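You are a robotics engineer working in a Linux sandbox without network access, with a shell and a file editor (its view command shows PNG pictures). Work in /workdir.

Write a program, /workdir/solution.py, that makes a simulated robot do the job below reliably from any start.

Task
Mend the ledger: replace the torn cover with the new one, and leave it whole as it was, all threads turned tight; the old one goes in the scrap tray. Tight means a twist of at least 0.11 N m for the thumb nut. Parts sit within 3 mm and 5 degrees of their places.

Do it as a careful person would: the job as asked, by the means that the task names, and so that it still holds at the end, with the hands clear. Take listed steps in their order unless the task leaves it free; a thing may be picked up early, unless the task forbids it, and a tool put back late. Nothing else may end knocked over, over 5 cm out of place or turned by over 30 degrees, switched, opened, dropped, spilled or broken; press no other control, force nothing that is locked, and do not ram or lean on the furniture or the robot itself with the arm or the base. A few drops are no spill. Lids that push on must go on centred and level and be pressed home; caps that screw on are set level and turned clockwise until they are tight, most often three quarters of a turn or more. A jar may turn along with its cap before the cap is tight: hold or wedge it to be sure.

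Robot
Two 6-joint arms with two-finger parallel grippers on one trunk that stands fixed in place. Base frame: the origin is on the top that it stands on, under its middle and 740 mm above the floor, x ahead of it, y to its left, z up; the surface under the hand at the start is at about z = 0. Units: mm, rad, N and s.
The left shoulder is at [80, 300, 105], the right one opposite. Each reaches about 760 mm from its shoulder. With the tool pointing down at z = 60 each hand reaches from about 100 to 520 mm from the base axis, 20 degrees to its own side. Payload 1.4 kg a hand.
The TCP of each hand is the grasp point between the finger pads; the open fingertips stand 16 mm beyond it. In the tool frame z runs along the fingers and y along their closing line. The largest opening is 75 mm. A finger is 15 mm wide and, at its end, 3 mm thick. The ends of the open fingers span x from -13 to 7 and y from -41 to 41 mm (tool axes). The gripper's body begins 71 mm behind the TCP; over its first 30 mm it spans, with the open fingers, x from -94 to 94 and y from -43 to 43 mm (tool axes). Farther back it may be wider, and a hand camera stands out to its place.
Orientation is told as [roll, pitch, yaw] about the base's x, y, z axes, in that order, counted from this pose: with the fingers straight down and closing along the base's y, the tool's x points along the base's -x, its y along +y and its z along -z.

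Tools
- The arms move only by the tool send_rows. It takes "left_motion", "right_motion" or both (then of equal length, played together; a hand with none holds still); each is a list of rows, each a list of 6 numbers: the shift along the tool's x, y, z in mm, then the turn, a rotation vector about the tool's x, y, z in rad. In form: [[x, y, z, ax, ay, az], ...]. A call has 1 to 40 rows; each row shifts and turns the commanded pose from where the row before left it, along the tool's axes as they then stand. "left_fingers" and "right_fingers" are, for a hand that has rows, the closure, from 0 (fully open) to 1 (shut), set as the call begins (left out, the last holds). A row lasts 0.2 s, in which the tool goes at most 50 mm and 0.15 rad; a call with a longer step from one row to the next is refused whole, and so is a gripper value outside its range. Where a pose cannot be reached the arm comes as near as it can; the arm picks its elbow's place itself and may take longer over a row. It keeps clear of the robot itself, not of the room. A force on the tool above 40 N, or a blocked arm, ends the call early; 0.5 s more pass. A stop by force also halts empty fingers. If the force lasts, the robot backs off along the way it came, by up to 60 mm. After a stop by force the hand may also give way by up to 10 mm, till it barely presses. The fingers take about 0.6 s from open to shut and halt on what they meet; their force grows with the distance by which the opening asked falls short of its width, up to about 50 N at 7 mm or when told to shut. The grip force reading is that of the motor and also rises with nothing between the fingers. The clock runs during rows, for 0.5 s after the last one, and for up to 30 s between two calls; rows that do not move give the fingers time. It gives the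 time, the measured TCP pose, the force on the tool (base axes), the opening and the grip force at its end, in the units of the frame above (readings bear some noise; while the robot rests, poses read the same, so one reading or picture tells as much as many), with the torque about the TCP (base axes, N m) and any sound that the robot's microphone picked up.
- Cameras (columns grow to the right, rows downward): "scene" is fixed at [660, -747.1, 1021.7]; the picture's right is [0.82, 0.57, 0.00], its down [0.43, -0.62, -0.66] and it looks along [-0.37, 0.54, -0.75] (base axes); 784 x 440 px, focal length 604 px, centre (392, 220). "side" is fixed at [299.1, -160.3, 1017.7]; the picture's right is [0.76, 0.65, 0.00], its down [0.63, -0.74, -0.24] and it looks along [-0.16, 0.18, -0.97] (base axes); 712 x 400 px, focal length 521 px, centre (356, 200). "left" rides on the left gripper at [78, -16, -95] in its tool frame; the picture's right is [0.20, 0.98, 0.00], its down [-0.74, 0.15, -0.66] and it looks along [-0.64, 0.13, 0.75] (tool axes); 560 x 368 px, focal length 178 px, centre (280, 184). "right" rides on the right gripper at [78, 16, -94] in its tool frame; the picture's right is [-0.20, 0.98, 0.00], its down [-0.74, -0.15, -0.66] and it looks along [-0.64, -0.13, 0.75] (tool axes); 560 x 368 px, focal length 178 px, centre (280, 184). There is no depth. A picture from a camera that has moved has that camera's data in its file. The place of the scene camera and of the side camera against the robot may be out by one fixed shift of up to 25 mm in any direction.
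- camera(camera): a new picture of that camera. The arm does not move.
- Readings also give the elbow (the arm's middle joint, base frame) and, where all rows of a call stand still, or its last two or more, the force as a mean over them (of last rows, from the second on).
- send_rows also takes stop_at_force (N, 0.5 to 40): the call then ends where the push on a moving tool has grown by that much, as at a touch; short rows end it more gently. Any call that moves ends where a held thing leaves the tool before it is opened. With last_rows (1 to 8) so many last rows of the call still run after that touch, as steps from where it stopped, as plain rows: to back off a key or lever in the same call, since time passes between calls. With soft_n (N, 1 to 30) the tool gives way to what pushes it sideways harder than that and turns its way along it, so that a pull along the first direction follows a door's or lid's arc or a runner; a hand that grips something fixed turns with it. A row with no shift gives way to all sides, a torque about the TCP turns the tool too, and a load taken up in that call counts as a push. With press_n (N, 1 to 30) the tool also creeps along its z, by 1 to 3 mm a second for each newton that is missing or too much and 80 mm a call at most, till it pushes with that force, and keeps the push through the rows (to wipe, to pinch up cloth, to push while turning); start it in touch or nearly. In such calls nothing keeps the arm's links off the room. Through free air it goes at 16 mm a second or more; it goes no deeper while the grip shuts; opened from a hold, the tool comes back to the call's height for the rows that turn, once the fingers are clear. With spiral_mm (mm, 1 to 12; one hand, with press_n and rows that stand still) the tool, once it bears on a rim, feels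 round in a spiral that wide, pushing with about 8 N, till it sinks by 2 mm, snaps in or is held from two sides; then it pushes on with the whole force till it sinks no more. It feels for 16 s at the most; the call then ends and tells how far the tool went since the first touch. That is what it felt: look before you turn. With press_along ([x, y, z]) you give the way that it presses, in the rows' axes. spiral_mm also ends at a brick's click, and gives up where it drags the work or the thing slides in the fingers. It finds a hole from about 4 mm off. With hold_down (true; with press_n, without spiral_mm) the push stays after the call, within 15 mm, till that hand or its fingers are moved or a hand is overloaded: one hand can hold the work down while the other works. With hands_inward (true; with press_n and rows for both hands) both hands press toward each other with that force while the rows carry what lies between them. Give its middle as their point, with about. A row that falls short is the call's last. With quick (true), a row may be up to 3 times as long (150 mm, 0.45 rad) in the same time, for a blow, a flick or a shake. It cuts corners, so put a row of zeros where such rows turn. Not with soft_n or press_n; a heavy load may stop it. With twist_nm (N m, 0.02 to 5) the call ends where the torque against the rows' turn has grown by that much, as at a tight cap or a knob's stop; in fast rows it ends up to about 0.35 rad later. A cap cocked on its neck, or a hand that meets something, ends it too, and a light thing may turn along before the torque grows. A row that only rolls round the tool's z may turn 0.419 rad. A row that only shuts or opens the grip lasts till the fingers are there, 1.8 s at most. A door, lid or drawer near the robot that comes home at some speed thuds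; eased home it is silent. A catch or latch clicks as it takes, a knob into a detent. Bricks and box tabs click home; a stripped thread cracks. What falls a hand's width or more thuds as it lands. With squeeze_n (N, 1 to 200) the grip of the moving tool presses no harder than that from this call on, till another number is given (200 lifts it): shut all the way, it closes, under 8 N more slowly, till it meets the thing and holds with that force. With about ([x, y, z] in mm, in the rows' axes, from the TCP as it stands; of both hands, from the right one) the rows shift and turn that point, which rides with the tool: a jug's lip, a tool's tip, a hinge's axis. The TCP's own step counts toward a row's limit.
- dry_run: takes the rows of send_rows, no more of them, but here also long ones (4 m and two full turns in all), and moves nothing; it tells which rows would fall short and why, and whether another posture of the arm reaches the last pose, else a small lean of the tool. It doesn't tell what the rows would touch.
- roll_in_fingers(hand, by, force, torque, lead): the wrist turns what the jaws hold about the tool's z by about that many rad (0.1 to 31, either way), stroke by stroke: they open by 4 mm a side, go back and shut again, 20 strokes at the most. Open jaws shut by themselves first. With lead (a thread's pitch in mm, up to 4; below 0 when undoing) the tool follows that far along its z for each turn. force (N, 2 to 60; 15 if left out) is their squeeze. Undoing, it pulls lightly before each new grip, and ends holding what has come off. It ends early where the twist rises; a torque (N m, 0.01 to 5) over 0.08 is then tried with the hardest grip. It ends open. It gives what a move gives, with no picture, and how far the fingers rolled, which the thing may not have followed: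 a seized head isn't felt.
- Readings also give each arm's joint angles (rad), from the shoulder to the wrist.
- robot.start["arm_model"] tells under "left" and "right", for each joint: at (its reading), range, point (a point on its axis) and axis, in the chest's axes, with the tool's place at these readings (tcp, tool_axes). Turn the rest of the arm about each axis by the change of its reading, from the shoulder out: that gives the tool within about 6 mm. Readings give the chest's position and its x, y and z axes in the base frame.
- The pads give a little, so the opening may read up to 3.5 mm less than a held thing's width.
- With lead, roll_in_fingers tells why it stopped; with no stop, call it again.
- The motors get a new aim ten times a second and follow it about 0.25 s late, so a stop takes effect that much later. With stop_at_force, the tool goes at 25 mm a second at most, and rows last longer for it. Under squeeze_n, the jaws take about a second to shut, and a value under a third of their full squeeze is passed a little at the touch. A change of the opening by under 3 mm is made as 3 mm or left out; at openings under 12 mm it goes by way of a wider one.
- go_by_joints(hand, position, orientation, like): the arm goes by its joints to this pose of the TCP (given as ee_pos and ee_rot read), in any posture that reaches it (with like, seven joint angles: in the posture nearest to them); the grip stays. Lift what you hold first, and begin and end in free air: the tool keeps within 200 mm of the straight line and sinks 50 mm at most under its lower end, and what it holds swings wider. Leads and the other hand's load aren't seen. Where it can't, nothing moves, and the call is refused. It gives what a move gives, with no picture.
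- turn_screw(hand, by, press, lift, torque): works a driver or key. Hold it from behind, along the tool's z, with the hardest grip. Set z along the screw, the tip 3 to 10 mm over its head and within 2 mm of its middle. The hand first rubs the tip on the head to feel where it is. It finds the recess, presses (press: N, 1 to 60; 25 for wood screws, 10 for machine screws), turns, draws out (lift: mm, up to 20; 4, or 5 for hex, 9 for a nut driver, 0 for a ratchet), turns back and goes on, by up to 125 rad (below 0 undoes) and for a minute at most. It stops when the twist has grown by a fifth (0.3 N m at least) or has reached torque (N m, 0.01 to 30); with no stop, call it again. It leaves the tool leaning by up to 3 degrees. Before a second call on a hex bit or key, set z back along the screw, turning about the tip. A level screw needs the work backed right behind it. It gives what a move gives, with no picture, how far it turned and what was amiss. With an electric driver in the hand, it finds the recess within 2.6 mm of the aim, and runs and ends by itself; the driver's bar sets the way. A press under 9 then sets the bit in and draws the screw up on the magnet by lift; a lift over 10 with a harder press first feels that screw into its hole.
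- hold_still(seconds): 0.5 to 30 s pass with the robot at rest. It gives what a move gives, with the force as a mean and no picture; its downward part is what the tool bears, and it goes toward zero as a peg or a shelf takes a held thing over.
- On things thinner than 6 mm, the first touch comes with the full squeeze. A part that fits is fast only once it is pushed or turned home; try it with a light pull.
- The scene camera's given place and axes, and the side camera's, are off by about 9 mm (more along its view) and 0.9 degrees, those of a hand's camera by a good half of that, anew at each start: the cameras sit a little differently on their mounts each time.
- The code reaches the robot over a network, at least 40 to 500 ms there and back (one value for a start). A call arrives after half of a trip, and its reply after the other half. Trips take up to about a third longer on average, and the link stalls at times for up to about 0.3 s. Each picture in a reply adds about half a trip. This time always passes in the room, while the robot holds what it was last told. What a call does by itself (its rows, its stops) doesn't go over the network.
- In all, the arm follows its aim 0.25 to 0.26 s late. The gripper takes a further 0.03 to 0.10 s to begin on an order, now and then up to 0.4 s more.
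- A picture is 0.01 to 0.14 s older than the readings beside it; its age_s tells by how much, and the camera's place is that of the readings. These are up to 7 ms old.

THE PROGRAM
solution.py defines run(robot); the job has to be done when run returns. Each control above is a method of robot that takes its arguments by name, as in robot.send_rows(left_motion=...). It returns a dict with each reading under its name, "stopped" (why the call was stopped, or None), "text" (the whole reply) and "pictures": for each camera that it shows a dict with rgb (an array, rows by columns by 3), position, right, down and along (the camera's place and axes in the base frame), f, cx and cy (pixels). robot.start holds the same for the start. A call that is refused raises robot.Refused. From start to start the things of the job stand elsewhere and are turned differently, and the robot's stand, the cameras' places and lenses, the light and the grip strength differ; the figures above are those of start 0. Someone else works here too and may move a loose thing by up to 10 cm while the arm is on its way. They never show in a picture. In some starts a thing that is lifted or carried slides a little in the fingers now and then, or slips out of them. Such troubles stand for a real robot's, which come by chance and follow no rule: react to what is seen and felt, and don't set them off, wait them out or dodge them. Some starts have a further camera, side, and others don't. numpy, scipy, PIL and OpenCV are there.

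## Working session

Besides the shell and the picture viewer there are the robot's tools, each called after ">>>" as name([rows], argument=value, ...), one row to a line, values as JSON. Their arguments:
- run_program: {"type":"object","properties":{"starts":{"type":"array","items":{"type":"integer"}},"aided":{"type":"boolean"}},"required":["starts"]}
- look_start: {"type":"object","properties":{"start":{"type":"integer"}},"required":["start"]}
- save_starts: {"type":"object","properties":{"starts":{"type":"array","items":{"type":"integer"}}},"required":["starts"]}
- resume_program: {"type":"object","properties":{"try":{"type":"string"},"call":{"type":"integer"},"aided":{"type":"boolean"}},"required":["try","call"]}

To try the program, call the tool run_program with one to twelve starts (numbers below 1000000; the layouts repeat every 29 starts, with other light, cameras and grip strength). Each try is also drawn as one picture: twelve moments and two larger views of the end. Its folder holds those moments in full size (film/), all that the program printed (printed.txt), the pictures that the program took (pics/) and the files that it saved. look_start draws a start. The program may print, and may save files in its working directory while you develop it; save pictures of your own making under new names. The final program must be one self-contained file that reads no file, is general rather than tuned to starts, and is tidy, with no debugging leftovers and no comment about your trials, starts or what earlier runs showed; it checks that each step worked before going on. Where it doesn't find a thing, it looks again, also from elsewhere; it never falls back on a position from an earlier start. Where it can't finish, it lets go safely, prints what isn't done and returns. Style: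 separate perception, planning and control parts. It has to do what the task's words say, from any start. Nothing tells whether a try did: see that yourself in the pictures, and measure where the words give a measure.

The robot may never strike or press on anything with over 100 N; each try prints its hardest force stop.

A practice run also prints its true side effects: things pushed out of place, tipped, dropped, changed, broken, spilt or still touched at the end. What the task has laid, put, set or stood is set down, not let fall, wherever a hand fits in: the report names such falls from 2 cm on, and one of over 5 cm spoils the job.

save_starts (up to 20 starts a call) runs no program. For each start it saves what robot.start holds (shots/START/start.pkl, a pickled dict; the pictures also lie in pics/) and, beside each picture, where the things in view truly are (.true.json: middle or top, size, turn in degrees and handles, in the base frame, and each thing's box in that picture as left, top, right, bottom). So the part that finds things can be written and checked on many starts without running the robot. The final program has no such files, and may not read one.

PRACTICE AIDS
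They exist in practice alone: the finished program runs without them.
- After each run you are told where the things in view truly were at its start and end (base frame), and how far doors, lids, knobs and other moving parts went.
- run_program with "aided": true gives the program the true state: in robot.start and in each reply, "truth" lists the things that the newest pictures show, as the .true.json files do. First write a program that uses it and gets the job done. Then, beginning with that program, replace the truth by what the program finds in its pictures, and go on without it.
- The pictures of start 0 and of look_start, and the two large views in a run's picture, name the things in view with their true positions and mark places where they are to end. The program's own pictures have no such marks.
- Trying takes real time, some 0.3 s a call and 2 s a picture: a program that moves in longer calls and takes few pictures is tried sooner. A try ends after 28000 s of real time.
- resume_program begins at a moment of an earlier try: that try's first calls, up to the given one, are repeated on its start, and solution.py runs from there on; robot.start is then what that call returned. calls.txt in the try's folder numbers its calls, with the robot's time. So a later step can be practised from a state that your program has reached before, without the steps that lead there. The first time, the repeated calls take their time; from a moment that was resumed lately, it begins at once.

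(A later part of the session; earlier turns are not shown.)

```bash
cd /workdir; cat src/h_planning.py
```

```text
# =====================================================================================
# Planning
# =====================================================================================

HOVER = 82.0                # a TCP height at which the fingers pass over all things of the job
CLEARANCE = 11.0            # between a carried thing and what is under it
CARRY_LIMIT = 80.0          # nothing is carried higher
NUT_GRIP = FINGER_REACH + 1.5   # the TCP over a gripped nut's underside
NUT_OPENING = 40.0
ROLL_PITCH = 0.64           # the hand's pitch, either way, as it rolls a nut over
BAR_GRIPS = [down_pose((BAR_MIDDLE, 0, BOARD_HEIGHT + FINGER_REACH + 0.5), yaw)
             for yaw in (-np.pi / 2, np.pi / 2)]


class Reach:
    """What one arm can do, by its joints' limits and by what stands round its foot.

    Its ease at a pose is the way left to the nearest limit in rad; 200 mm of room count as one rad.
    """

    RADIUS = 535.0                              # from its foot, with the fingers down
    ELBOW_LIMIT, HAND_LIMIT = -65.0, -10.0      # the least x of each
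    BODY = np.array([(x, y * way, -68) for x, y in ((-94, 22), (-20, 47), (20, 47)) for way in (1, -1)])
    TIPS = np.array([(0, 27, FINGER_REACH), (0, -27, FINGER_REACH)])
    STRICT, LENIENT = 0.015, -0.025             # the least ease in plans, and in carrying them out

    def __init__(self, side, calibration):
        self.side, self.calibration, self.chain = side, calibration, calibration.chains[side]
        self.outward = 1 if side == "left" else -1
        self.body = np.vstack([self.BODY, (94, -16 * self.outward, -68)])      # with its camera

    @property
    def home(self):
        return self.around(0.25, 230, 162)

    def room(self, angles):
        """How much nearer the arm may come to the pole, to its own foot or to the wall."""
        def gap(points, half):
            return np.linalg.norm(np.maximum(np.abs(points) - half, 0), axis=-1).min()

        tool, _, points = self.chain.links(angles)
        elbow, wrist = points[2], points[4]
        body, tips = (apply(tool, part) - self.chain.foot for part in (self.body, self.TIPS))
        return min(gap(inverse(tool)[:2, :2] @ -tool[:2, 3], (94, 35)) - 22, gap(wrist[:2], 0) - 92,
                   gap(body, (0, 0, 84)) - 73, gap(tips, (*PLATE_HALF, 20)) - 26,
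                   elbow[0] - self.ELBOW_LIMIT, tool[0, 3] - self.HAND_LIMIT)

    def ease_of(self, angles):
        return -1.0 if angles is None else min(self.chain.margin(angles), self.room(angles) / 200)

    def ease(self, *poses):
        return min(self.ease_of(self.calibration.angles(self.side, pose)) for pose in poses)

    def angles(self, pose, least_ease=STRICT):
        angles = self.calibration.angles(self.side, pose)
        return angles if self.ease_of(angles) > least_ease else None

    def turn_between(self, first, last):
        """How far the hand turns, within its wrist's range, from one pose to the other; or None."""
        ends = [self.calibration.angles(self.side, pose) for pose in (first, last)]
        if any(angles is None for angles in ends):
            return None
        turn = (ends[1] - ends[0])[[0, 5]] @ np.sign(self.chain.axes[[0, 5], 2])
        return turn + wrap(tool_yaw(last) - tool_yaw(first) - turn)

    def bearing(self, point):
        return float(np.arctan2(point[1] - self.chain.foot[1], point[0] - self.chain.foot[0]))

    def around(self, swing, radius, z, roll=0.0):
        """A tool pose by the arm's own frame, whatever the calibration: swing counts outward."""
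        swing *= self.outward
        pose = down_pose(self.chain.foot + radius * heading(swing) + (0, 0, z), swing + roll)
        return self.calibration.tool(self.side, self.chain.solve(pose))


def survey_poses(reach):
    """High poses from which the hand's camera sees all of this arm's side of the table."""
    stops = ((0.0, 300, 0.0), (-0.6, 300, 0.0), (-1.0, 290, 0.0), (-1.05, 270, 1.3), (-0.3, 190, 0.0))
    for swing, radius, roll in stops:
        yield reach.around(swing, radius, 158, roll * reach.outward)


def viewing_poses(reach, point, terrain):
    """Varied poses from which the hand's camera looks down on a point, as near to it as can be."""
    bearing, hand = reach.bearing(point), hand_points(FULL_OPENING)
    for roll, z in ((0.0, 135), (1.4, 105), (0.6, 150), (-1.4, 95), (-0.6, 125)):
        for short in (0, 30, 60, 90, 120, 160):
            place = point * (1, 1, 0) + 30 * heading(bearing + roll) - short * heading(bearing)
            pose = down_pose(place + (0, 0, z), bearing + roll)
            if terrain.headroom(apply(pose, hand)) > 12 and reach.angles(pose, 0.03) is not None:
                yield pose
                break


def joint_path(reach, first, last):
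    """Tool poses along the straight way of the joints, none lower than its lower end."""
    count = int(np.ceil(max(np.abs(last - first).max() / 0.07, 1)))
    poses = [reach.calibration.tool(reach.side, first + (last - first) * k / count)
             for k in range(count + 1)]
    floor = min(poses[0][2, 3], poses[-1][2, 3])
    return [shift(z=max(0, floor - pose[2, 3])) @ pose for pose in poses[1:]]


def route(reach, start_angles, goal, terrain, opening):
    """A way for the empty hand to the goal: straight if that is clear, else over the top; or None."""
    def is_clear(pose):
        angles = reach.calibration.angles(reach.side, pose)
        return (angles is not None and reach.chain.margin(angles) > -0.1 and reach.room(angles) > -10
                and terrain.headroom(apply(pose, points)) > 4)

    goal_angles = reach.angles(goal, reach.LENIENT)
    if goal_angles is None:
        return None
    ends = [reach.calibration.tool(reach.side, start_angles), goal]
    points = hand_points(opening)
    for detour, z in itertools.product(([], [reach.angles(reach.home)]), (0, HOVER + 15, 125, 150)):
        stops = [start_angles, highest_over(reach, ends[0], z), *detour, highest_over(reach, goal, z),
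                 goal_angles]
        stops = [stop for stop in stops if stop is not None]
        poses = [pose for pair in zip(stops, stops[1:]) for pose in joint_path(reach, *pair)]
        between = [pose for pose in poses if all(np.hypot(*(pose - end)[:2, 3]) > 12 for end in ends)]
        if all(map(is_clear, between)):
            return poses
    return None


def highest_over(reach, pose, z):
    """Joint angles with the tool raised toward this height as far as it goes, or None."""
    for height in np.arange(z, pose[2, 3], -6):
        angles = reach.angles(shift(z=height - pose[2, 3]) @ pose, 0)
        if angles is not None:
            return angles
    return None


def hover_over(reach, grip):
    """The pose from which the hand comes down to a grip."""
    angles = highest_over(reach, shift(z=24) @ grip, HOVER)
    return shift(z=24) @ grip if angles is None else reach.calibration.tool(reach.side, angles)


def can_get_to(reach, grip, terrain):
    return route(reach, reach.angles(reach.home), hover_over(reach, grip), terrain, FULL_OPENING) is not None


def carry_path(reach, thing, hold, start, goal, terrain, least_ease=Reach.STRICT):
    """Tool poses that take a held thing low over the table from above start to above goal, or None."""
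    under, hand, grip = thing.underside(), hand_points(30), inverse(hold)
    turn = reach.turn_between(start @ grip, goal @ grip)
    for flats in [] if turn is None else level_ways(start, goal, turn):
        heights = np.array([CLEARANCE - terrain.headroom(apply(flat, under)) for flat in flats])
        if heights.max() > CARRY_LIMIT:
            continue
        heights = np.maximum(heights, [2 - terrain.headroom(apply(flat @ grip, hand)) for flat in flats])
        heights[[0, -1]] = np.maximum(heights[[0, -1]], (start[2, 3], goal[2, 3]))
        heights = ndimage.maximum_filter1d(heights, 3)
        poses = [shift(z=z) @ flat @ grip for z, flat in zip(heights, flats)]
        if is_smooth(reach, poses, least_ease):
            return poses
    return None


def level_ways(start, goal, turn):
    """Rows of poses from start to goal, short ones first: each by one point, turning all along or there."""
    first, last = start[:2, 3], goal[:2, 3]
    sidesteps = ((0, 0), (45, 0), (90, 0), (-45, 0), (0, 60), (0, -60))
    points = [point + step for point in ((first + last) / 2, first, last) for step in sidesteps]
    legs = [np.linalg.norm([point - first, last - point], axis=1) + 1 for point in points]
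    for point, (before, after) in sorted(zip(points, legs), key=lambda way: round(way[1].sum())):
        for shares in ([before / (before + after)] * 2, [0, 1])[:2 if abs(turn) > 0.1 else 1]:
            keys = np.c_[[first, point, point, last], yaw_of(start) + turn * np.r_[0, shares, 1]]
            marks = np.r_[0, np.linalg.norm(np.diff(keys, axis=0) * (1, 1, 150), axis=1).cumsum()]
            steps = np.linspace(0, marks[-1], int(marks[-1] / 12) + 3)
            rows = np.array([np.interp(steps, marks, column) for column in keys.T]).T
            yield [flat_pose(x, y, 0, yaw) for x, y, yaw in rows]


def is_smooth(reach, poses, least_ease):
    """Whether the arm can pass through these poses without a joint meeting its limit."""
    last = None
    for pose in poses:
        angles = reach.angles(pose, least_ease)
        if angles is None or (last is not None and np.abs(angles - last).max() > 1):
            return False
        last = angles
    return True


def peek_pose(cover, goal, grip, terrain):
    """Where a held cover leaves the camera a view of the spine's side of its goal."""
    toward_camera = np.sign(grip[1, 0])
    poses = [goal @ shift(-40, along * toward_camera) for along in (12, 0, -12, 25, -25, 45, -45)]
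    under, least_headroom = cover.underside(), goal[2, 3] + CLEARANCE - CARRY_LIMIT
    return next((pose for pose in poses if terrain.headroom(apply(pose, under)) > least_headroom), goal)


def rubbing_strokes(count):
    """The ends (x, y, yaw) of a few strokes across a middle, in other directions at each count."""
    k = 6 * count + np.arange(6)
    angles = k * (np.pi + 0.5) + 0.35 * np.sin(2 * k)
    return np.r_[np.c_[7 * np.cos(angles), 7 * np.sin(angles), 0.02 * np.sin(1.7 * k)], np.zeros((1, 3))]


@dataclass
class Move:
    side: str
    grip: np.ndarray        # the tool in the cover's axes
    goal: np.ndarray
    is_last: bool


def plan_cover_move(reaches, cover, goals, terrain):
    """A move of the cover to one of the goals, or to a place from which a second move gets it there."""
    def peek(goal, grip):
        return peek_pose(cover, goal, grip, terrain)

    def ease_at(reach, grip, pose):
        return min(0.2, reach.ease(pose @ grip, shift(z=30) @ pose @ grip))

    def ease_at_goal(reach, grip, goal):
        lifted = flattened(goal, POST_HEIGHT + CLEARANCE + 3)
        return min(0.2, reach.ease(goal @ grip, lifted @ grip, peek(lifted, grip) @ grip))

    def has_path(reach, grip, start, goal):
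        least_ease = min(Reach.STRICT, ease_at(reach, grip, start) - 0.01)
        return carry_path(reach, cover, inverse(grip), start, goal, terrain, least_ease) is not None

    def has_room(grip, pose):
        return terrain.headroom(apply(pose @ grip, hand_points(45))) > -2

    ways = list(itertools.product(reaches, BAR_GRIPS))
    is_low = cover.level < 1 and not cover.astray
    firsts = [(ease_at(*way, cover.pose), way) for way in ways if not is_low or has_room(way[1], cover.pose)]
    firsts = [(ease, way) for ease, way in firsts
              if ease > Reach.LENIENT and can_get_to(way[0], cover.pose @ way[1], terrain)]
    lasts = [(ease_at_goal(*way, goal), way, goal) for way in ways for goal in goals]
    lasts = [last for last in lasts if last[0] > 0.035]

    direct = [(min(first, last) - 0.02 * abs(wrap(yaw_of(goal) - yaw_of(cover.pose))), way, goal)
              for first, way in firsts for last, other, goal in lasts if other is way]
    for _, (reach, grip), goal in sorted(direct, key=lambda option: -option[0]):
        if has_path(reach, grip, cover.pose, peek(goal, grip)):
            return Move(reach.side, grip, goal, True)

    def is_within_reach(spot):
        bar = apply(spot, (BAR_MIDDLE, 0, 0))
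        return all(any(np.linalg.norm(bar - way[0].chain.foot) < Reach.RADIUS for _, way, *_ in choices)
                   for choices in (firsts, lasts))

    options = []
    for room, spot in [spot for spot in free_spots(cover, terrain) if is_within_reach(spot[1])][:800]:
        eases = {id(way): ease_at(*way, spot) if has_room(way[1], spot) else 0
                 for way in {id(option[1]): option[1] for option in firsts + lasts}.values()}
        for (first, way), (last, other, goal) in itertools.product(firsts, lasts):
            ease = min(eases[id(way)], eases[id(other)])
            if ease > 0.05:
                merit = ease + (first + last) / 2 + min(room, 45) / 300 - distance(spot, cover.pose) / 5000
                options.append((merit, way, spot, other, goal))
    for _, way, spot, other, goal in sorted(options, key=lambda option: -option[0])[:150]:
        if has_path(*way, cover.pose, spot) and has_path(*other, spot, peek(goal, other[1])):
            return Move(way[0].side, way[1], spot, False)
    return None


def free_spots(cover, terrain, least_room=14):
    """Poses at which the cover lies on bare table, in mixed order, each with the room round it."""
    under, spots = cover.underside(), []
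    for x, y in terrain.plan.places[::3, ::3][terrain.room[::3, ::3] > BOOK_HALF[0] + least_room - 4]:
        for yaw in np.radians(range(0, 360, 12)):
            spot = flat_pose(x, y, 0, yaw)
            room = terrain.elbow_room(apply(spot, under))
            if room >= least_room:
                spots.append((room, spot))
    return [spots[k] for k in np.random.default_rng(0).permutation(len(spots))]


@dataclass
class Sweep:
    """The yaws between which a hand can turn a nut, and the yaw with the best view of the cover."""
    side: str
    low: float
    high: float
    view: float


def plan_sweep(reaches, cover, post, terrain):
    """The sweep of the hand that has the most room at this post, or None."""
    centre, points = apply(cover.pose, POSTS[post]), hand_points(40)
    body = points[points[:, 2] < -50]

    def free_yaws(reach):
        def is_free(yaw):
            low, high = (down_pose((*centre[:2], z), yaw) for z in (55, HOVER))
            return reach.ease(low, high) > 0.04 and terrain.headroom(apply(low, body)) > 0

        yaws = reach.bearing(centre) + np.linspace(-2.0, 2.0, 41)
        runs = [list(run) for free, run in itertools.groupby(yaws, is_free) if free]
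        return max(runs, key=len, default=[])

    choices = {reach.side: free_yaws(reach) for reach in reaches}
    side = max(choices, key=lambda side: min(30, len(choices[side])) * (1.35 if side == "left" else 1))
    yaws = choices[side]
    if len(yaws) < 5:
        return None
    view = max(yaws, key=lambda yaw: heading(yaw) @ (centre - cover.pose[:3, 3]))
    return Sweep(side, yaws[0], yaws[-1], view)


def nut_rest(reach, nut, hold, start, terrain, keep_from, suits):
    """A place on bare table for a held nut: one that suits, is near and roomy, and away from a point."""
    places = terrain.plan.places[::2, ::2].reshape(-1, 2)
    room = terrain.room[::2, ::2].ravel()
    away = np.linalg.norm(places - start[:2, 3], axis=1)
    merit = 4 * np.minimum(room, 60) - away + np.minimum(np.linalg.norm(places - keep_from, axis=1), 380)
    for index in np.argsort(-merit):
        foot = np.r_[places[index], 0]
        if room[index] >= 28 and suits(foot):
            for tool in itertools.islice(nut_grips(reach, foot, terrain, 0.12), 1):
                goal = flattened(tool @ hold, 0)
                if carry_path(reach, nut, hold, start, goal, terrain, Reach.LENIENT) is not None:
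                    return goal
    return None


def nut_grips(reach, foot, terrain, least_ease):
    """Tool poses at which the hand can take a nut that stands here, the best first."""
    if np.linalg.norm(foot - reach.chain.foot) > Reach.RADIUS:
        return
    hand = hand_points(NUT_OPENING)
    for roll in sorted(np.linspace(-1.8, 1.8, 13), key=abs):
        grip = down_pose(foot + (0, 0, NUT_GRIP), reach.bearing(foot) + roll)
        if (terrain.headroom(apply(grip, hand)) > -1
                and reach.ease(grip, shift(z=45 - foot[2] / 2) @ grip) > least_ease):
            yield grip


def pitched_grip(centre, yaw, pitch):
    """The tool, pitched about its closing line, with a nut's centre just within the tips of its pads."""
    return down_pose(centre, yaw) @ make_pose(turn=(0, pitch, 0)) @ shift(7, 0, 2 - FINGER_REACH)


def roll_over_yaw(reach, foot, terrain, least_room):
    """A yaw at which the hand can pitch to and fro round a nut that stands here, or None."""
    if np.linalg.norm(foot - reach.chain.foot) > Reach.RADIUS or terrain.elbow_room(foot) < 20:
        return None
    hand = hand_points(NUT_OPENING)
    hand = np.vstack([hand[hand[:, 2] < 0], box_corners((-94, -50, -120), (100, 50, -100))])
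    for roll in (1.6, -1.6, 1.3, -1.3, 1.85, -1.85, 1.0, -1.0):
        yaw = reach.bearing(foot) + roll
        poses = [pitched_grip(foot + (0, 0, NUT_HEIGHT / 2), yaw, pitch)
                 for pitch in np.linspace(ROLL_PITCH, -ROLL_PITCH, 5)]
        if (terrain.headroom(np.vstack([apply(pose, hand) for pose in poses])) > least_room
                and reach.ease(*poses, shift(z=40) @ poses[0]) > least_room / 80):
            return yaw
    return None
```

```bash
cd /workdir; cat src/g_world.py src/c_things.py
```

```text
# =====================================================================================
# Perception, fourth part: keeping track of the things
# =====================================================================================

class View(Picture):
    """A hand camera's picture, placed by the joint angles at which it was taken."""

    def __init__(self, data, side, angles, opening, calibration):
        super().__init__(data)
        self.side, self.angles, self.calibration = side, angles, calibration
        self.place()
        for body in hand_bodies(opening):
            self.hide(apply(inverse(calibration.mount(side)), body))

    def place(self):
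        self.pose = self.calibration.tool(self.side, self.angles) @ self.calibration.mount(self.side)

    def masked(self, bodies):
        """A copy of the view, placed anew, with these bodies masked as well."""
        self.place()
        view = copy.copy(self)
        view.hidden = self.hidden.copy()
        for body in bodies:
            view.hide(apply(inverse(view.pose), body), grow=1)
        return view


class World:
    """What is known of the table and of the things on it."""

    def __init__(self, calibration):
        self.calibration = calibration
        self.torn, self.new = make_cover(torn=True), make_cover(torn=False)
        self.ledger, self.tray = make_ledger(), make_tray()
        self.nuts = [make_nut() for _ in POSTS]
        self.plan = Plan(5.0)
        self.robot_solids = robot_solids([chain.foot for chain in calibration.chains.values()])
        self.green = np.zeros(self.plan.shape, bool)
        self.lain = ndimage.binary_dilation(sum(map(self.plan.footprint, self.robot_solids)), iterations=7)
        self.nut_heights = [NUT_SEAT, NUT_SEAT]     # at each post; None while it has no nut
        self.note_on_ledger(self.torn)

    @property
    def cover(self):
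        """The cover that sits on the posts."""
        return self.new if self.new.on_ledger else self.torn

    def post_place(self, post):
        return apply(self.ledger.pose, POSTS[post])

    def is_scrapped(self):
        """Whether the torn cover lies flat within the tray's walls."""
        if self.torn.pose is None or self.torn.astray or abs(self.torn.level - TRAY_FLOOR) > 1:
            return False
        corners = np.vstack(self.torn.boxes(inverse(self.tray.pose) @ self.torn.pose))
        return bool((np.abs(corners[:, :2]) < TRAY_HALF + 3).all())

    def note_on_ledger(self, cover):
        dress_cover(cover, self.nut_heights)
        cover.level, cover.astray = PAGES_HEIGHT, False

    def note_nut(self, post, height):
        self.nut_heights[post] = height
        self.note_on_ledger(self.cover)

    def note_fall(self, thing):
        """Books a thing that left the hand as lying on whatever is under it."""
        heights = self.terrain(thing).heights[self.plan.cells(apply(thing.pose, thing.underside()))]
        thing.level = min(float(np.median(heights)), NUT_SEAT)
        thing.pose = flattened(thing.pose, thing.level)

    def placed(self):
        things = [self.torn, self.new, self.ledger, self.tray] + self.nuts
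        return [thing for thing in things if thing.pose is not None]

    def solids(self, *without):
        return [box for thing in self.placed() if thing not in without for box in thing.boxes(thing.pose)]

    def note_table(self, view):
        view.place()
        self.green |= self.plan.tinted(view, 0.0, ["green"])[0] > 0

    def terrain(self, *without):
        """The terrain without these things. Once the table is mapped, what lies on it adds to the map."""
        for thing in self.placed() if self.green.any() else []:
            if not thing.astray:
                self.lain |= ndimage.binary_dilation(self.plan.footprint(np.vstack(thing.boxes(thing.pose))))
        return Terrain(self.plan, self.green, self.lain, self.robot_solids + self.solids(*without))

    def sight(self, view, thing, loaded=False):
        """Finds the thing in the view, where it was or wherever its colour shows, and notes its pose.

        A loaded arm sags more than the calibration knows, so nothing is learnt from its views.
        """
        view = view.masked(self.in_the_way(thing))
        best = self.best_fit(view, thing, loaded)
        if thing in self.nuts:
            best = self.tell_lie(view, thing, best)
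        if best is None:
            return False
        is_clear = best.matched > 60 and best.share > 0.85 and best.is_firm and best.range < 440
        if is_clear and thing in (self.torn, self.new) and not (loaded or thing.astray):
            self.learn(view, thing, best)
        pose = view.pose @ best.pose
        thing.pose = pose if thing.astray else flattened(pose, thing.level)
        if thing.on_ledger:
            self.ledger.pose = flattened(pose, 0)
        return True

    def best_fit(self, view, thing, loaded=False):
        def merit(fit):
            is_turned = thing.pose is not None and (view.pose @ fit.pose)[:3, 0] @ thing.pose[:3, 0] < 0
            return fit.merit * (0.85 if is_turned else 1.0)

        fits = [] if thing.pose is None else [self.fit(view, thing, thing.pose, 3, loaded)]
        if fits and self.bears_out(fits[0], view, thing):
            return fits[0]
        turns = [0, np.pi]
        if thing in self.nuts:
            turns = np.arange(6 if thing.is_on_side else 1) * np.pi / 6
        changes = [flat_pose(0, 0, 0, turn) for turn in turns]
        if thing is self.tray:
            changes = [shift(x, y) for x in (-14, 0, 14) for y in (-14, 0, 14)]
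        fits += [self.fit(view, thing, place @ change, 15, loaded)
                 for place in rough_places(view, thing, thing.level) for change in changes]
        return max((fit for fit in fits if self.is_credible(fit, view, thing)), key=merit, default=None)

    def tell_lie(self, view, nut, fit):
        """Finds out which way up a nut lies, given its fit as it was; gives the fit that holds, or None."""
        if nut.astray or nut.is_on_side:
            was = copy.copy(nut)
            dress_nut(nut, not nut.is_on_side)
            rival = self.best_fit(view, nut)
            if rival is not None and (fit is None or rival.share > fit.share):
                fit = rival
            else:
                vars(nut).update(vars(was))
        if fit is not None and not nut.is_on_side:
            nut.is_upright = not shows_hole(view, fit.pose)
        return fit

    def fit(self, view, thing, guess, leeway, loaded):
        doubt = self.calibration.doubt(view.side, view.angles, guess)
        spread = 1.5 * doubt + (leeway, leeway, 0, 0, 0, leeway / 100)
        if loaded:
            spread += (0, 0, 1.0, 0.003, 0.003, 0)
        if thing.astray:
            slant = 0 if thing in self.nuts else 0.15
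            spread += (leeway, leeway, 20, slant, slant, 0)
        stage = 0 if spread[:3].max() > 7 else 1
        return fit_outline(thing.outline, view, inverse(view.pose) @ guess, spread, stage)

    def in_the_way(self, thing):
        """The corners of those solids of other things that stand higher than this one lies."""
        return [box for box in self.solids(thing) if box[:, 2].max() > thing.level + thing.face + 1]

    def bears_out(self, fit, view, thing):
        """Whether a fit leaves no doubt that the thing is where it was."""
        if fit.share > 0.9 and self.is_credible(fit, view, thing):
            return True
        return (fit.share > 0.86 and fit.matched > 0.7 * thing.least_edges and not thing.astray
                and distance(view.pose @ fit.pose, thing.pose) < 5)

    def is_credible(self, fit, view, thing):
        """It takes most of the edges; no nut is where the other one is, and nothing is in the air."""
        pose = view.pose @ fit.pose
        least_share = 0.65 if thing.astray and fit.matched > 80 else 0.8
        if fit.matched < thing.least_edges or fit.share < least_share or fit.range > 490 or not fit.is_firm:
            return False
        taken = [nut.pose for nut in self.nuts if nut is not thing and nut.pose is not None]
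        if thing in self.nuts and any(distance(pose, other) < 18 for other in taken):
            return False
        return not thing.astray or -8 < pose[2, 3] < POST_HEIGHT + 8

    def learn(self, view, cover, fit):
        """Hands a sighting to the calibration; a cover that has moved becomes a new landmark."""
        seen = view.pose @ fit.pose
        if cover.landmark is not None:
            miss = twist_of(inverse(self.calibration.landmarks[cover.landmark]) @ seen)
            limit = 4 * self.calibration.doubt(view.side, view.angles, seen) + 2
            if (np.abs(miss[:2]) > limit[:2]).any() or abs(miss[5]) > 0.15:
                cover.landmark = None
        if cover.landmark is None:
            cover.landmark = self.calibration.new_landmark(flattened(seen, cover.level))
        self.calibration.add(view.side, view.angles, fit, cover.landmark)
        view.place()

    def sight_held(self, view, thing, hold):
        """The pose in the tool's axes of a thing that is in the hand, or None; it is then masked."""
        mount = self.calibration.mount(view.side)
        if thing in self.nuts:
            spreads = [(0.5, 0.3, 1.5, 1e-3, 1e-3, 1e-3), (3, 1, 5, 1e-3, 1e-3, 1e-3)]
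        else:
            spreads = [(2, 4, 3, 0.04, 0.04, 0.01), (6, 12, 20, 0.15, 0.25, 0.02)]
        seen = None
        for stage, spread in zip((1, 0), spreads):
            fit = fit_outline(thing.outline, view, inverse(mount) @ hold, spread, stage)
            if fit.share > 0.62 and fit.matched > 0.7 * thing.least_edges:
                seen = hold = mount @ fit.pose
                break
        for box in thing.boxes(inverse(mount) @ hold):
            view.hide(box, grow=3)
        return seen

    def sight_nut_on_post(self, view, post):
        """The height of the underside of the nut on this post, or None if none is seen there."""
        view.place()
        fits = [fit_outline(nut_outline(), view,
                            inverse(view.pose) @ shift(*self.post_place(post)[:2], height),
                            (0.5, 0.5, 4, 0.004, 0.004, 1e-3), 1) for height in (NUT_SEAT, NUT_FREE)]
        fit = max(fits, key=lambda fit: fit.merit)
        return (view.pose @ fit.pose)[2, 3] if fit.share > 0.7 and fit.matched > 7 else None


# =====================================================================================
# What the things look like. Each has its origin under its middle. A cover and the ledger
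# have x toward the spine.
# =====================================================================================

BOOK_HALF = np.array([82.5, 112.5])     # the ledger's and the covers'
BOARD_HEIGHT = 3.0
BAR_EDGE, BAR_HEIGHT = 56.0, 12.0       # the stiff bar along a cover's spine
BAR_MIDDLE = (BAR_EDGE + BOOK_HALF[0]) / 2
POSTS = np.array([[69.3, 70.0, 0.0], [69.3, -70.0, 0.0]])
PAGES_HEIGHT, POST_HEIGHT = 27.0, 46.0
HOLE_RADIUS = 3.6
NUT_RADIUS, NUT_HEIGHT = 12.0, 13.0
NUT_SEAT = PAGES_HEIGHT + BAR_HEIGHT    # the height of a tight nut's underside
NUT_FREE = POST_HEIGHT - 1              # that of a nut at the top of its thread
THREAD_LEAD = 1 / (2 * np.pi)           # mm a rad
TRAY_HALF, TRAY_HEIGHT, TRAY_FLOOR = np.array([102.5, 132.5]), 28.0, 4.0
FINGER_REACH = 16.0                     # from the TCP to the fingertips
FULL_OPENING = 75.0
PLATE_HALF = np.array([36.0, 100.0])    # the plate that an arm stands on

GREEN, BLUE, SLATE = np.array([[85, 110, 80], [60, 85, 140], [70, 75, 105]], float)
BROWN, UMBER, BRASS = np.array([[125, 85, 58], [105, 72, 60], [215, 170, 80]], float)
PAPER, GREY, RED = np.array([[215, 205, 180], [150, 148, 145], [190, 110, 100]], float)

# Each tint's chroma, and how far a pixel may differ: in hue, or, for the greys, in chroma.
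TINTS = {"green": ((-0.13, -0.22), 0.5), "blue": ((-0.25, 0.43), 0.35), "brown": ((0.34, -0.36), 0.3),
         "brass": ((0.24, -0.68), 0.22), "grey": ((0.04, -0.05), 0.09), "white": ((0.03, -0.07), 0.12)}


@dataclass(eq=False)
class Thing:
    """A thing of the job: how it is told in a picture, its solid parts, and where it is."""
    name: str
    outline: "Outline"
    tint: str                   # the colour of its face
    half: np.ndarray            # half the size of its face
    face: float                 # the height of its face
    solids: list                # boxes, each as its lowest and highest corner
    least_edges: int            # a sighting has to match so many
    level: float = 0.0          # the height of what it lies on
    pose: np.ndarray = None     # None while it is not found, is covered or is in a hand
    refuge: np.ndarray = None   # where a cover can be put back if it does not get to its goal
    landmark: int = None
    on_ledger: bool = False     # a cover that sits on the posts
    astray: bool = False        # it has fallen, and may lie at any height and slant
    is_upright: bool = True     # a nut with its hole downward
    is_on_side: bool = False    # a nut that lies with its axis along its x

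    def boxes(self, pose):
        """The corners of each of its solids when it has this pose."""
        return [apply(pose, box_corners(*solid)) for solid in self.solids]

    def underside(self):
        counts = np.ceil(self.half / 8).astype(int) + 1
        return np.array([(x, y, 0) for x in np.linspace(-1, 1, counts[0]) * self.half[0]
                         for y in np.linspace(-1, 1, counts[1]) * self.half[1]])


def make_cover(torn):
    name, tint = ("torn cover", "brown") if torn else ("new cover", "blue")
    cover = Thing(name, None, tint, BOOK_HALF, BOARD_HEIGHT, [], 40)
    dress_cover(cover)
    return cover


def dress_cover(cover, nut_heights=None):
    """Gives the cover the looks that it has by itself, or on the posts with nuts at these heights."""
    x, y = BOOK_HALF
    cover.on_ledger = nut_heights is not None
    cover.outline = cover_outline(cover.tint == "brown", cover.on_ledger)
    cover.solids = [((-x, -y, 0), (x, y, BOARD_HEIGHT)), ((BAR_EDGE, -y, 0), (x, y, BAR_HEIGHT))]
    for index, post in enumerate(POSTS):
        if not cover.on_ledger:
            cover.outline.ring(post + (0, 0, BAR_HEIGHT), HOLE_RADIUS, -SLATE, count=10)
        elif nut_heights[index] is None:
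            cover.solids.append((post - (4, 4, 0), post + (4, 4, POST_HEIGHT - PAGES_HEIGHT)))
        else:
            r, top = NUT_RADIUS, nut_heights[index] + NUT_HEIGHT - PAGES_HEIGHT
            cover.solids.append((post - (r, r, 0), post + (r, r, top)))
            draw_nut(cover.outline, post + (0, 0, top - NUT_HEIGHT), 16)
            cover.outline.blocks.append((post - (r - 1, r - 1, 0), post + (r - 1, r - 1, top - 1)))


def make_ledger():
    x, y = BOOK_HALF
    posts = [(post - (4, 4, 0), post + (4, 4, POST_HEIGHT)) for post in POSTS]
    return Thing("ledger", ledger_outline(), "white", BOOK_HALF - 3, PAGES_HEIGHT,
                 [((-x, -y, 0), (x, y, PAGES_HEIGHT))] + posts, 20)


def make_nut():
    nut = Thing("thumb nut", None, "brass", np.full(2, NUT_RADIUS - 2), 0.0, [], 0)
    dress_nut(nut, is_on_side=False)
    return nut


def dress_nut(nut, is_on_side):
    """Gives the nut the looks that it has on one of its faces, or on its side."""
    r = NUT_RADIUS
    nut.is_on_side, nut.is_upright = is_on_side, nut.is_upright and not is_on_side
    nut.outline = nut_band_outline() if is_on_side else nut_outline()
    nut.face, nut.least_edges = (1.5 * r, 18) if is_on_side else (NUT_HEIGHT, 10)
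    nut.solids = [((-r, -r, 0), (r, r, 2 * r if is_on_side else NUT_HEIGHT))]


def make_tray():
    (x, y), wall, z = TRAY_HALF, 4.0, TRAY_HEIGHT
    solids = [((-x, -y, 0), (x, y, TRAY_FLOOR)), ((-x, -y, 0), (wall - x, y, z)),
              ((x - wall, -y, 0), (x, y, z)), ((-x, -y, 0), (x, wall - y, z)),
              ((-x, y - wall, 0), (x, y, z))]
    return Thing("scrap tray", tray_outline(), "grey", TRAY_HALF, z / 2, solids, 24)


def robot_solids(feet):
    """The corners of the robot's parts that stand on the table, up to where a carried thing may meet them."""
    column = box_corners((-42, -42, 0), (42, 42, 75))
    plate = box_corners((*-PLATE_HALF, 0), (*PLATE_HALF, 4))
    return [column] + [foot + solid for foot in feet for solid in (plate, column)]


def box_corners(low, high):
    return np.array(list(itertools.product(*zip(low, high))), float)


def cover_outline(torn, on_ledger):
    """A cover's gilt border, its label, its rim and its bar, and the pages under a torn corner."""
    face, bar = (BROWN, UMBER) if torn else (BLUE, SLATE)
    (x, y), z, top = BOOK_HALF, BOARD_HEIGHT, BAR_HEIGHT
    outline = Outline()
    fore, back, side, shaded = -74.0, 47.5, 103.2, 0.75 * GREEN
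    border = dict(contrast=BRASS - face, ridge=True)
    outline.line((fore, -18 if torn else 3 - side, z), (fore, side - 3, z), (1, 0, 0), **border)
    outline.line((back, 3 - side, z), (back, side - 3, z), (-1, 0, 0), **border)
    outline.line((fore + 3, side, z), (back - 3, side, z), (0, -1, 0), **border)
    outline.line((-6 if torn else fore + 3, -side, z), (back - 3, -side, z), (0, 1, 0), **border)
    for way, label_end in ((1, -55.25), (-1, 28.75)):
        outline.line((-53, 9.4 * way, z), (27, 9.4 * way, z), (0, -way, 0), PAPER - face)
        outline.line((label_end, -7, z), (label_end, 7, z), (way, 0, 0), PAPER - face, step=4)
        far_side = dict(inward=(0, -way, 0), facing=(0, -way, 0))
        corner = -8.0 if torn and way < 0 else 2 - x
        outline.line((corner, y * way, z), (BAR_EDGE - 2, y * way, z), contrast=face - shaded, **far_side)
        outline.line((BAR_EDGE + 3, y * way, top), (x - 3, y * way, top), contrast=bar - shaded,
                     **far_side)
    outline.line((-x, -16 if torn else 2 - y, z), (-x, y - 2, z), (1, 0, 0), face - shaded, facing=(1, 0, 0))
    if torn and on_ledger:
        outline.line((-x, 2 - y, z), (-x, -24, z), (1, 0, 0), PAPER - GREEN, facing=(1, 0, 0))
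        outline.line((2 - x, -y, z), (-16, -y, z), (0, 1, 0), PAPER - GREEN, facing=(0, 1, 0))
    outline.line((x, 2 - y, top), (x, y - 2, top), (-1, 0, 0), bar - shaded, facing=(-1, 0, 0))
    outline.line((BAR_EDGE, 2 - y, top), (BAR_EDGE, y - 2, top), (1, 0, 0), bar, facing=(-1, 0, 0))
    outline.blocks.append(((BAR_EDGE, -y, 0), (x, y, top)))
    return outline


def ledger_outline():
    """The ledger without its front cover: the top page and the posts."""
    fore, back, side, z = -79.9, 81.3, 108.8, PAGES_HEIGHT
    outline = Outline()
    for way, x in ((1, fore), (-1, back)):
        outline.line((x, 2 - side, z), (x, side - 2, z), (way, 0, 0), PAPER - GREEN)
        outline.line((fore + 2, side * way, z), (back - 2, side * way, z), (0, -way, 0), PAPER - GREEN)
    for post in POSTS:
        outline.flanks(post + (0, 0, z + 2), post + (0, 0, z + 17), 2.65, BRASS * 0.8 - PAPER, count=5)
        outline.ring(post + (0, 0, POST_HEIGHT - 1), 2.65, BRASS * 0.8 - PAPER, half=-1)
    return outline


def nut_outline():
    outline = Outline()
    draw_nut(outline, np.zeros(3), 24)
    return outline


def held_nut_outline():
    """With the rim of its underside as well, a close look tells how a nut leans."""
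    outline = nut_outline()
    outline.ring(np.array([0, 0, 0.4]), NUT_RADIUS + 0.1, (1, 0.1, -1), 24, half=1)
    return outline


def nut_band_outline():
    """The bright, knurled band of a nut that lies on its side."""
    outline, centre = Outline(), np.array([0, 0, NUT_RADIUS])
    half = np.array([NUT_HEIGHT / 2 - 0.2, 0, 0])
    for angle, way in itertools.product(np.arange(20) * np.pi / 10, (1, -1)):
        outward = np.roll(heading(angle), 1)
        outline.add(centre + (NUT_RADIUS + 0.2) * outward + way * half, np.cross((2.4, 0, 0), outward),
                    -way * half, BRASS - GREEN, facing=outward)
    outline.flanks(centre - 0.8 * half, centre + 0.8 * half, NUT_RADIUS + 0.2, BRASS - GREEN, count=3)
    return outline


def draw_nut(outline, foot, count):
    """The rim of a nut's top: brighter than its own side, and more golden than anything behind it."""
    for half, contrast in ((1, BRASS - GREEN), (-1, (1, 0.1, -1))):
        outline.ring(foot + (0, 0, NUT_HEIGHT - 0.7), NUT_RADIUS + 0.1, contrast, count, half)


def tray_outline():
    """The outer edge of the tray's rim, where it stands out from the table by being less green."""
    (x, y), z = TRAY_HALF - 0.3, TRAY_HEIGHT - 0.5
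    outline = Outline()
    for way in (1, -1):
        for start, end, inward in (((x * way, 12 - y, z), (x * way, y - 12, z), (-way, 0, 0)),
                                   ((12 - x, y * way, z), (x - 12, y * way, z), (0, -way, 0))):
            outline.line(start, end, inward, (1, -1.85, 1), facing=np.add(inward, (0, 0, -0.1)))
    return outline


def fingers_outline(side):
    """The open fingers as the hand's own camera sees them, in the tool's axes."""
    z = np.array([11.55, 3.55, -4.45, -12.45, -24.45, -38.45])
    front = np.array([5.9, 6.1, 6.4, 6.9, 8.0, 8.7])
    nearer = ([-12.1, -19.15, -23.45, -27.6, -33.9, -41.5], [41.15, 42.45, 43.7, 44.75, 48.6, 53.85])
    farther = ([-10.7, -17.75, -23.55, -29.15, -37.7, -47.8], [40.95, 42.2, 43.3, 44.2, 47.75, 52.75])
    dark = dict(contrast=(-1, -1, -1), facing=(1, 0, -1))
    outline = Outline()
    for way, (rear, outer) in zip((-1, 1) if side == "left" else (1, -1), (nearer, farther)):
        inner_edge = np.c_[rear, np.full(6, 38.5 * way), z]
        outer_edge = np.c_[front, np.multiply(outer, way), z]
        for edge, inward in ((inner_edge, (1, way, 0)), (outer_edge, (-1, -way, 0))):
            for start, end in zip(edge, edge[1:]):
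                outline.line(start, end, inward, step=np.linalg.norm(end - start) / 3, **dark)
        outline.add((6.85, 39.3 * way, 13.55), (0, 1.5, 0), (0, 0, -1), **dark)
    return outline


def hand_bodies(opening):
    """Convex bodies that cover the fingers and the gripper, in the tool's axes."""
    sections = (((8, 16), (-13, 16), 3.5), ((8, -12), (-31, -12), 7.5), ((11, -40), (-50, -40), 18),
                ((15, -68), (-66, -68), 33))
    bodies = [box_corners((-94, -47, -120), (24, 47, -62))]
    for way, pair in itertools.product((1, -1), zip(sections, sections[1:])):
        bodies.append(np.array([(x, way * (opening / 2 + y), z) for front, rear, thick in pair
                                for (x, z), y in ((front, 0), (front, thick), (rear, 0))]))
    return bodies


def hand_points(opening):
    """The points of the fingers and of the gripper's body that may meet something below."""
    body = list(itertools.product(np.linspace(-94, 94, 9), (-43, 0, 43), [-68]))
    return np.vstack(hand_bodies(opening)[1:] + [body])
```

```bash
cd /workdir; cat dev/debug.py; cat dev/res.py; echo ----; cat dev/exp.py; cat dev/mk.sh; cat dev/ed.py
```

```text
# ---- development only ----
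import functools,pickle,traceback,sys,time
class Logger:
    def __init__(s,robot): s.r=robot;s.start=robot.start;s.Refused=robot.Refused;s.log=[('start',{},robot.start)];s.truth=robot.start.get('truth');s.t=0
    def __getattr__(s,name):
        def f(**k):
            r=getattr(s.r,name)(**k);s.log.append((name,k,r));s.truth=r.get('truth',s.truth);s.t=r.get('time',s.t);return r
        return f
OUT=[];LOG=[None]
def say(*a): OUT.append(f'{len(LOG[0].log)-1:3d} '+' '.join(str(x) for x in a))
def P(T): return 'None' if T is None else '(%.1f %.1f %.1f y%.1f t%.1f)'%(*T[:3,3],np.degrees(yaw_of(T) if T[2,2]>0 else tool_yaw(T)),np.degrees(tilt_of(T)))
def TW(e): return '[%.1f %.1f %.1f | %.1f %.1f %.1f]'%(*e[:3],*np.degrees(e[3:]))
def tru(name): return ' '.join('<%g %g %g y%g t%g>'%(*t['centre'][:2],t['foot_top_z'][0],t['yaw'],t['tilt']) for t in (LOG[0].truth or []) if name in t['name'])
def wrapm(cls,name,after,before=None):
    old=getattr(cls,name)
    @functools.wraps(old)
    def new(*a,**k):
        if before: before(*a,**k)
        r=old(*a,**k)
        if after: after(r,*a,**k)
        return r
    setattr(cls,name,new)
FITS=[]
ALL=[]
_fo=fit_outline
def fit_outline(o,p,g,sp,st=0):
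    f=_fo(o,p,g,sp,st);FITS.append(f)
    ALL.append(dict(call=getattr(p,'call',-1),edges=dict(vars(o.edges)),blocks=o.blocks,guess=g,spread=sp,stage=st,pose=f.pose,matched=f.matched,share=f.share,hidden=np.packbits(p.hidden),cam=p.pose.copy()));return f
wrapm(Arm,'view',lambda v,a:setattr(v,'call',len(LOG[0].log)-1))
wrapm(World,'sight',lambda r,w,v,t,loaded=False:say('sight',v.side[0],t.name,r,'' if t.is_upright else 'HOLE',P(t.pose) if r else '',' '.join('%d/%.2f'%(f.matched,f.share) for f in FITS),tru(t.name) if r else ''),lambda *a,**k:FITS.clear())
wrapm(World,'sight_held',lambda r,w,v,t,h:say('held',t.name,None if r is None else TW(twist_of(inverse(h)@r)),tru(t.name)))
wrapm(World,'sight_nut_on_post',lambda r,w,v,p:say('nut on post',r and '%.1f'%r,'exp',w.nut_heights[p] and '%.1f'%w.nut_heights[p],tru('nut')))
def _send(r,a,c,**k):
    a.reply=LOG[0].log[-1][2]
    o={x:y for x,y in k.items() if x in('opening','stop_at_force','twist_nm','press_n','spiral_mm') and y is not None}
    e=twist_of(inverse(a.command)@a.read)
    if (o and not k.get('quick')) or r or VERBOSE or (k.get('rest')==3): say('  send',a.side[0],o,P(a.pose),'lag',TW(e),'F',a.force,'M',a.moment,'w',a.opening,'STOP '+str(a.reply['stopped'])[11:75] if r else '')
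    x=[l for l in a.reply['text'].split('\n') if not l.startswith(('left','right','chest','time','stopped'))]
    if x: say('   text',' / '.join(x)[:300])
VERBOSE=False
wrapm(Arm,'send',_send)
wrapm(NutTurner,'comes_up',lambda r,t:say('comes_up',r,P(t.arm.pose),t.arm.force,tru('nut')))
wrapm(NutTurner,'wind_up',lambda r,t:say('twist',r,[x[2]['left_moment'][2] for x in LOG[0].log[-14:] if 'left_moment' in x[2]],t.frictions and np.median(t.frictions),'h %.2f'%t.height,tru('nut'),tru('ledger')))
wrapm(Arm,'settle',lambda r,a,p,*x,**k:say('  settled',TW(a.miss(p))))
wrapm(Arm,'reset_command',None,lambda a:say('  reset',TW(twist_of(inverse(a.command)@a.read))))
for n in[n for n in vars(Job) if not n.startswith('_') and n not in('next_step','mend','turner_at','confirm','left_undone') and callable(getattr(Job,n))]+['find','close_in','carry','set_down','survey','put_aside','clear_hands']:
    wrapm(Job if n in vars(Job) else Hands,n,None,lambda s,*a,n=n,**k:say('==',n,'t=%.0f'%LOG[0].t,*[getattr(x,'name',getattr(x,'side',x)) for x in a if isinstance(x,(int,str,Thing,Arm))]))
_pcm=plan_cover_move
def plan_cover_move(*a):
    t=time.time();m=_pcm(*a);say('plan',m and (m.side,'%.0f'%np.degrees(tool_yaw(m.grip)),P(m.goal),m.is_last),'%.1fs'%(time.time()-t));return m
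_run=run;_ti=Trouble.__init__
def _tinit(s,*a): _ti(s,*a);say('!! trouble',*a)
Trouble.__init__=_tinit
JOBS=[];wrapm(Hands,'__init__',lambda r,s,*a:JOBS.append(s))
import copy,glob,os
RESUME=None
SNAP={}
def THINGS(w): return [w.torn,w.new,w.ledger,w.tray]+w.nuts
def snapshot(job):
    w=job.world
    return copy.deepcopy(dict(call=len(LOG[0].log)-1+OFFSET[0],cal={k:v for k,v in vars(job.calibration).items() if k!='chains'},table=w.green,lain=w.lain,heights=w.nut_heights,
        things=[{k:getattr(t,k) for k in('level','pose','landmark','on_ledger','astray','is_upright')} for t in THINGS(w)],
        arms={h:{k:v for k,v in vars(a).items() if k not in('robot','calibration','chain','reach','held','reply','world')} for h,a in job.arms.items()},
        job={k:v for k,v in vars(job).items() if isinstance(v,(bool,int,float,set,tuple))}))
def restore(job,S):
    w=job.world;vars(job.calibration).update(S['cal']);w.green=S['table'];w.lain=S.get('lain',w.lain);vars(job).update(S['job']);w.nut_heights=S.get('heights',[None,None])
    for h,a in job.arms.items(): vars(a).update(S['arms'][h])
    for t,d in zip(THINGS(w),S['things']): vars(t).update(d)
    for c in(w.torn,w.new): dress_cover(c,w.nut_heights if c.on_ledger else None)
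OFFSET=[0];_next=Job.next_step;K=[0];STOP=[None];HOOK=[None]
class Enough(BaseException): pass
def next_step(job):
    if RESUME and K[0]==0:
        S=pickle.load(open(glob.glob(f'/workdir/runs/{RESUME[0]}/snap.pkl')[0],'rb'));S=[s for s in S.values() if s['call']==RESUME[1]][-1];restore(job,S);OFFSET[0]=S['call'];K[0]=1
        if HOOK[0]: HOOK[0](job)
    call=len(LOG[0].log)-1+OFFSET[0];st=_next(job)
    if call not in SNAP:
        SNAP[call]=snapshot(job);say('STEP',st and st[0].__name__,'at call',call);pickle.dump(SNAP,open('snap.pkl','wb'))
    if STOP[0] and st and STOP[0](job,st): return None
    return st
Job.next_step=next_step
def run(robot):
    np.set_printoptions(suppress=True,precision=2,linewidth=200)
    robot=LOG[0]=Logger(robot);t0=time.time()
    global RESUME
    if isinstance(RESUME,list):
        def gap(c):
            S=pickle.load(open(f'/workdir/runs/{c[0]}/snap.pkl','rb'))[c[1]];return sum(distance(S['arms'][h]['read'],read_pose(robot.start,h)) for h in('left','right'))
        RESUME=min(RESUME,key=gap);print(RESUME)
    if RESUME: OFFSET[0]=RESUME[1];robot.start=pickle.load(open(glob.glob(f'/workdir/runs/{RESUME[0]}/log.pkl')[0],'rb'))[0][2];robot.log[0]=('start',{},robot.start)
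    try: _run(robot)
    except Enough: pass
    except Exception: OUT.append(''.join(l+'\n' for l in traceback.format_exc().split('\n') if 'File' in l and 'in new' not in l or l[:1] not in ' '));print(traceback.format_exc()[-200:])
    finally:
        open('trace.txt','w').write('\n'.join(OUT)+'\n')
        for n,k,r in robot.log:
            for p in r.get('pictures',{}).values(): p['rgb']=np.asarray(p['rgb'],np.uint8)
        pickle.dump(robot.log,open('log.pkl','wb'));pickle.dump(ALL,open('fits.pkl','wb'))
        if JOBS:
            w=JOBS[0].world;np.save('table.npy',w.green);print('calls',len(robot.log),'sim %.0f'%robot.t,'real %.0f'%(time.time()-t0),'troubles',sum('!!' in l for l in OUT))
RESUME=('027_start17', 205)
----

def hook(job):
    world, turner = job.world, job.turner_at(0)
    arm, sweep = turner.arm, turner.sweep
    job.pick_nut(world.nuts[0],[arm])
    job.approach(arm, world.new, lambda: flat_pose(*world.post_place(0)[:2], POST_HEIGHT + 16, sweep.view))
    high=sweep.high;self=turner
    arm.glide([self.grip(step, 15) for step in self.yaws_to(high, 0.14)] + [self.grip(high, 7)], stride=4)
    arm.check_hold()
    def rep(tag):
        n=(arm.pose@arm.hold)[:3,3]-np.r_[world.post_place(0)[:2],0]
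        say('EXP',tag,n.round(1),arm.force.round(1),tru('nut').split('> ')[-1],tru('ledger'))
    for off in [(0,0),(-2,-2),(2,2),(-3,2),(3,-3)]:
        arm.glide([self.grip(high, 7)],stride=4)
        arm.settle(shift(*off)@self.grip(high, 3), 0.5, 5)
        arm.follow([shift(*off)@self.grip(high, -4)], stride=1, rest=1);rep(f'down {off}')
        for k in range(8):
            a=k*(np.pi+.6);d=4*np.array([np.cos(a),np.sin(a)])
            arm.follow([shift(*(d+off))@self.grip(high, -4)], stride=2, rest=1);rep(f'   {(d+off).round(1)}')
        arm.follow([shift(*off)@self.grip(high, -4)], stride=2, rest=1);rep(f'back')
        arm.follow([shift(*off)@self.grip(high, 7)], stride=2, rest=1);arm.check_hold();rep('up')
    raise Enough
HOOK[0]=hook
#!/bin/bash
cd /workdir; cat src/*.py "$@" > solution.py; python3 -m py_compile solution.py
def sub(f,a,b,n=1):
    s=open(f).read();assert s.count(a)>=1,(f,a);open(f,'w').write(s.replace(a,b) if n==0 else s.replace(a,b,n))
def cut(f,a,b,new):
    """Replaces from the start of a up to the start of b (or the end if b is None)."""
    s=open(f).read();i=s.index(a);k=len(s) if b is None else s.index(b,i);open(f,'w').write(s[:i]+new+s[k:])
A,B,C,D,E,F,G,H,I,J=['/workdir/src/'+n+'.py' for n in 'a_geometry b_kinematics c_things d_edges e_search f_calibration g_world h_planning i_control j_task'.split()]
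```

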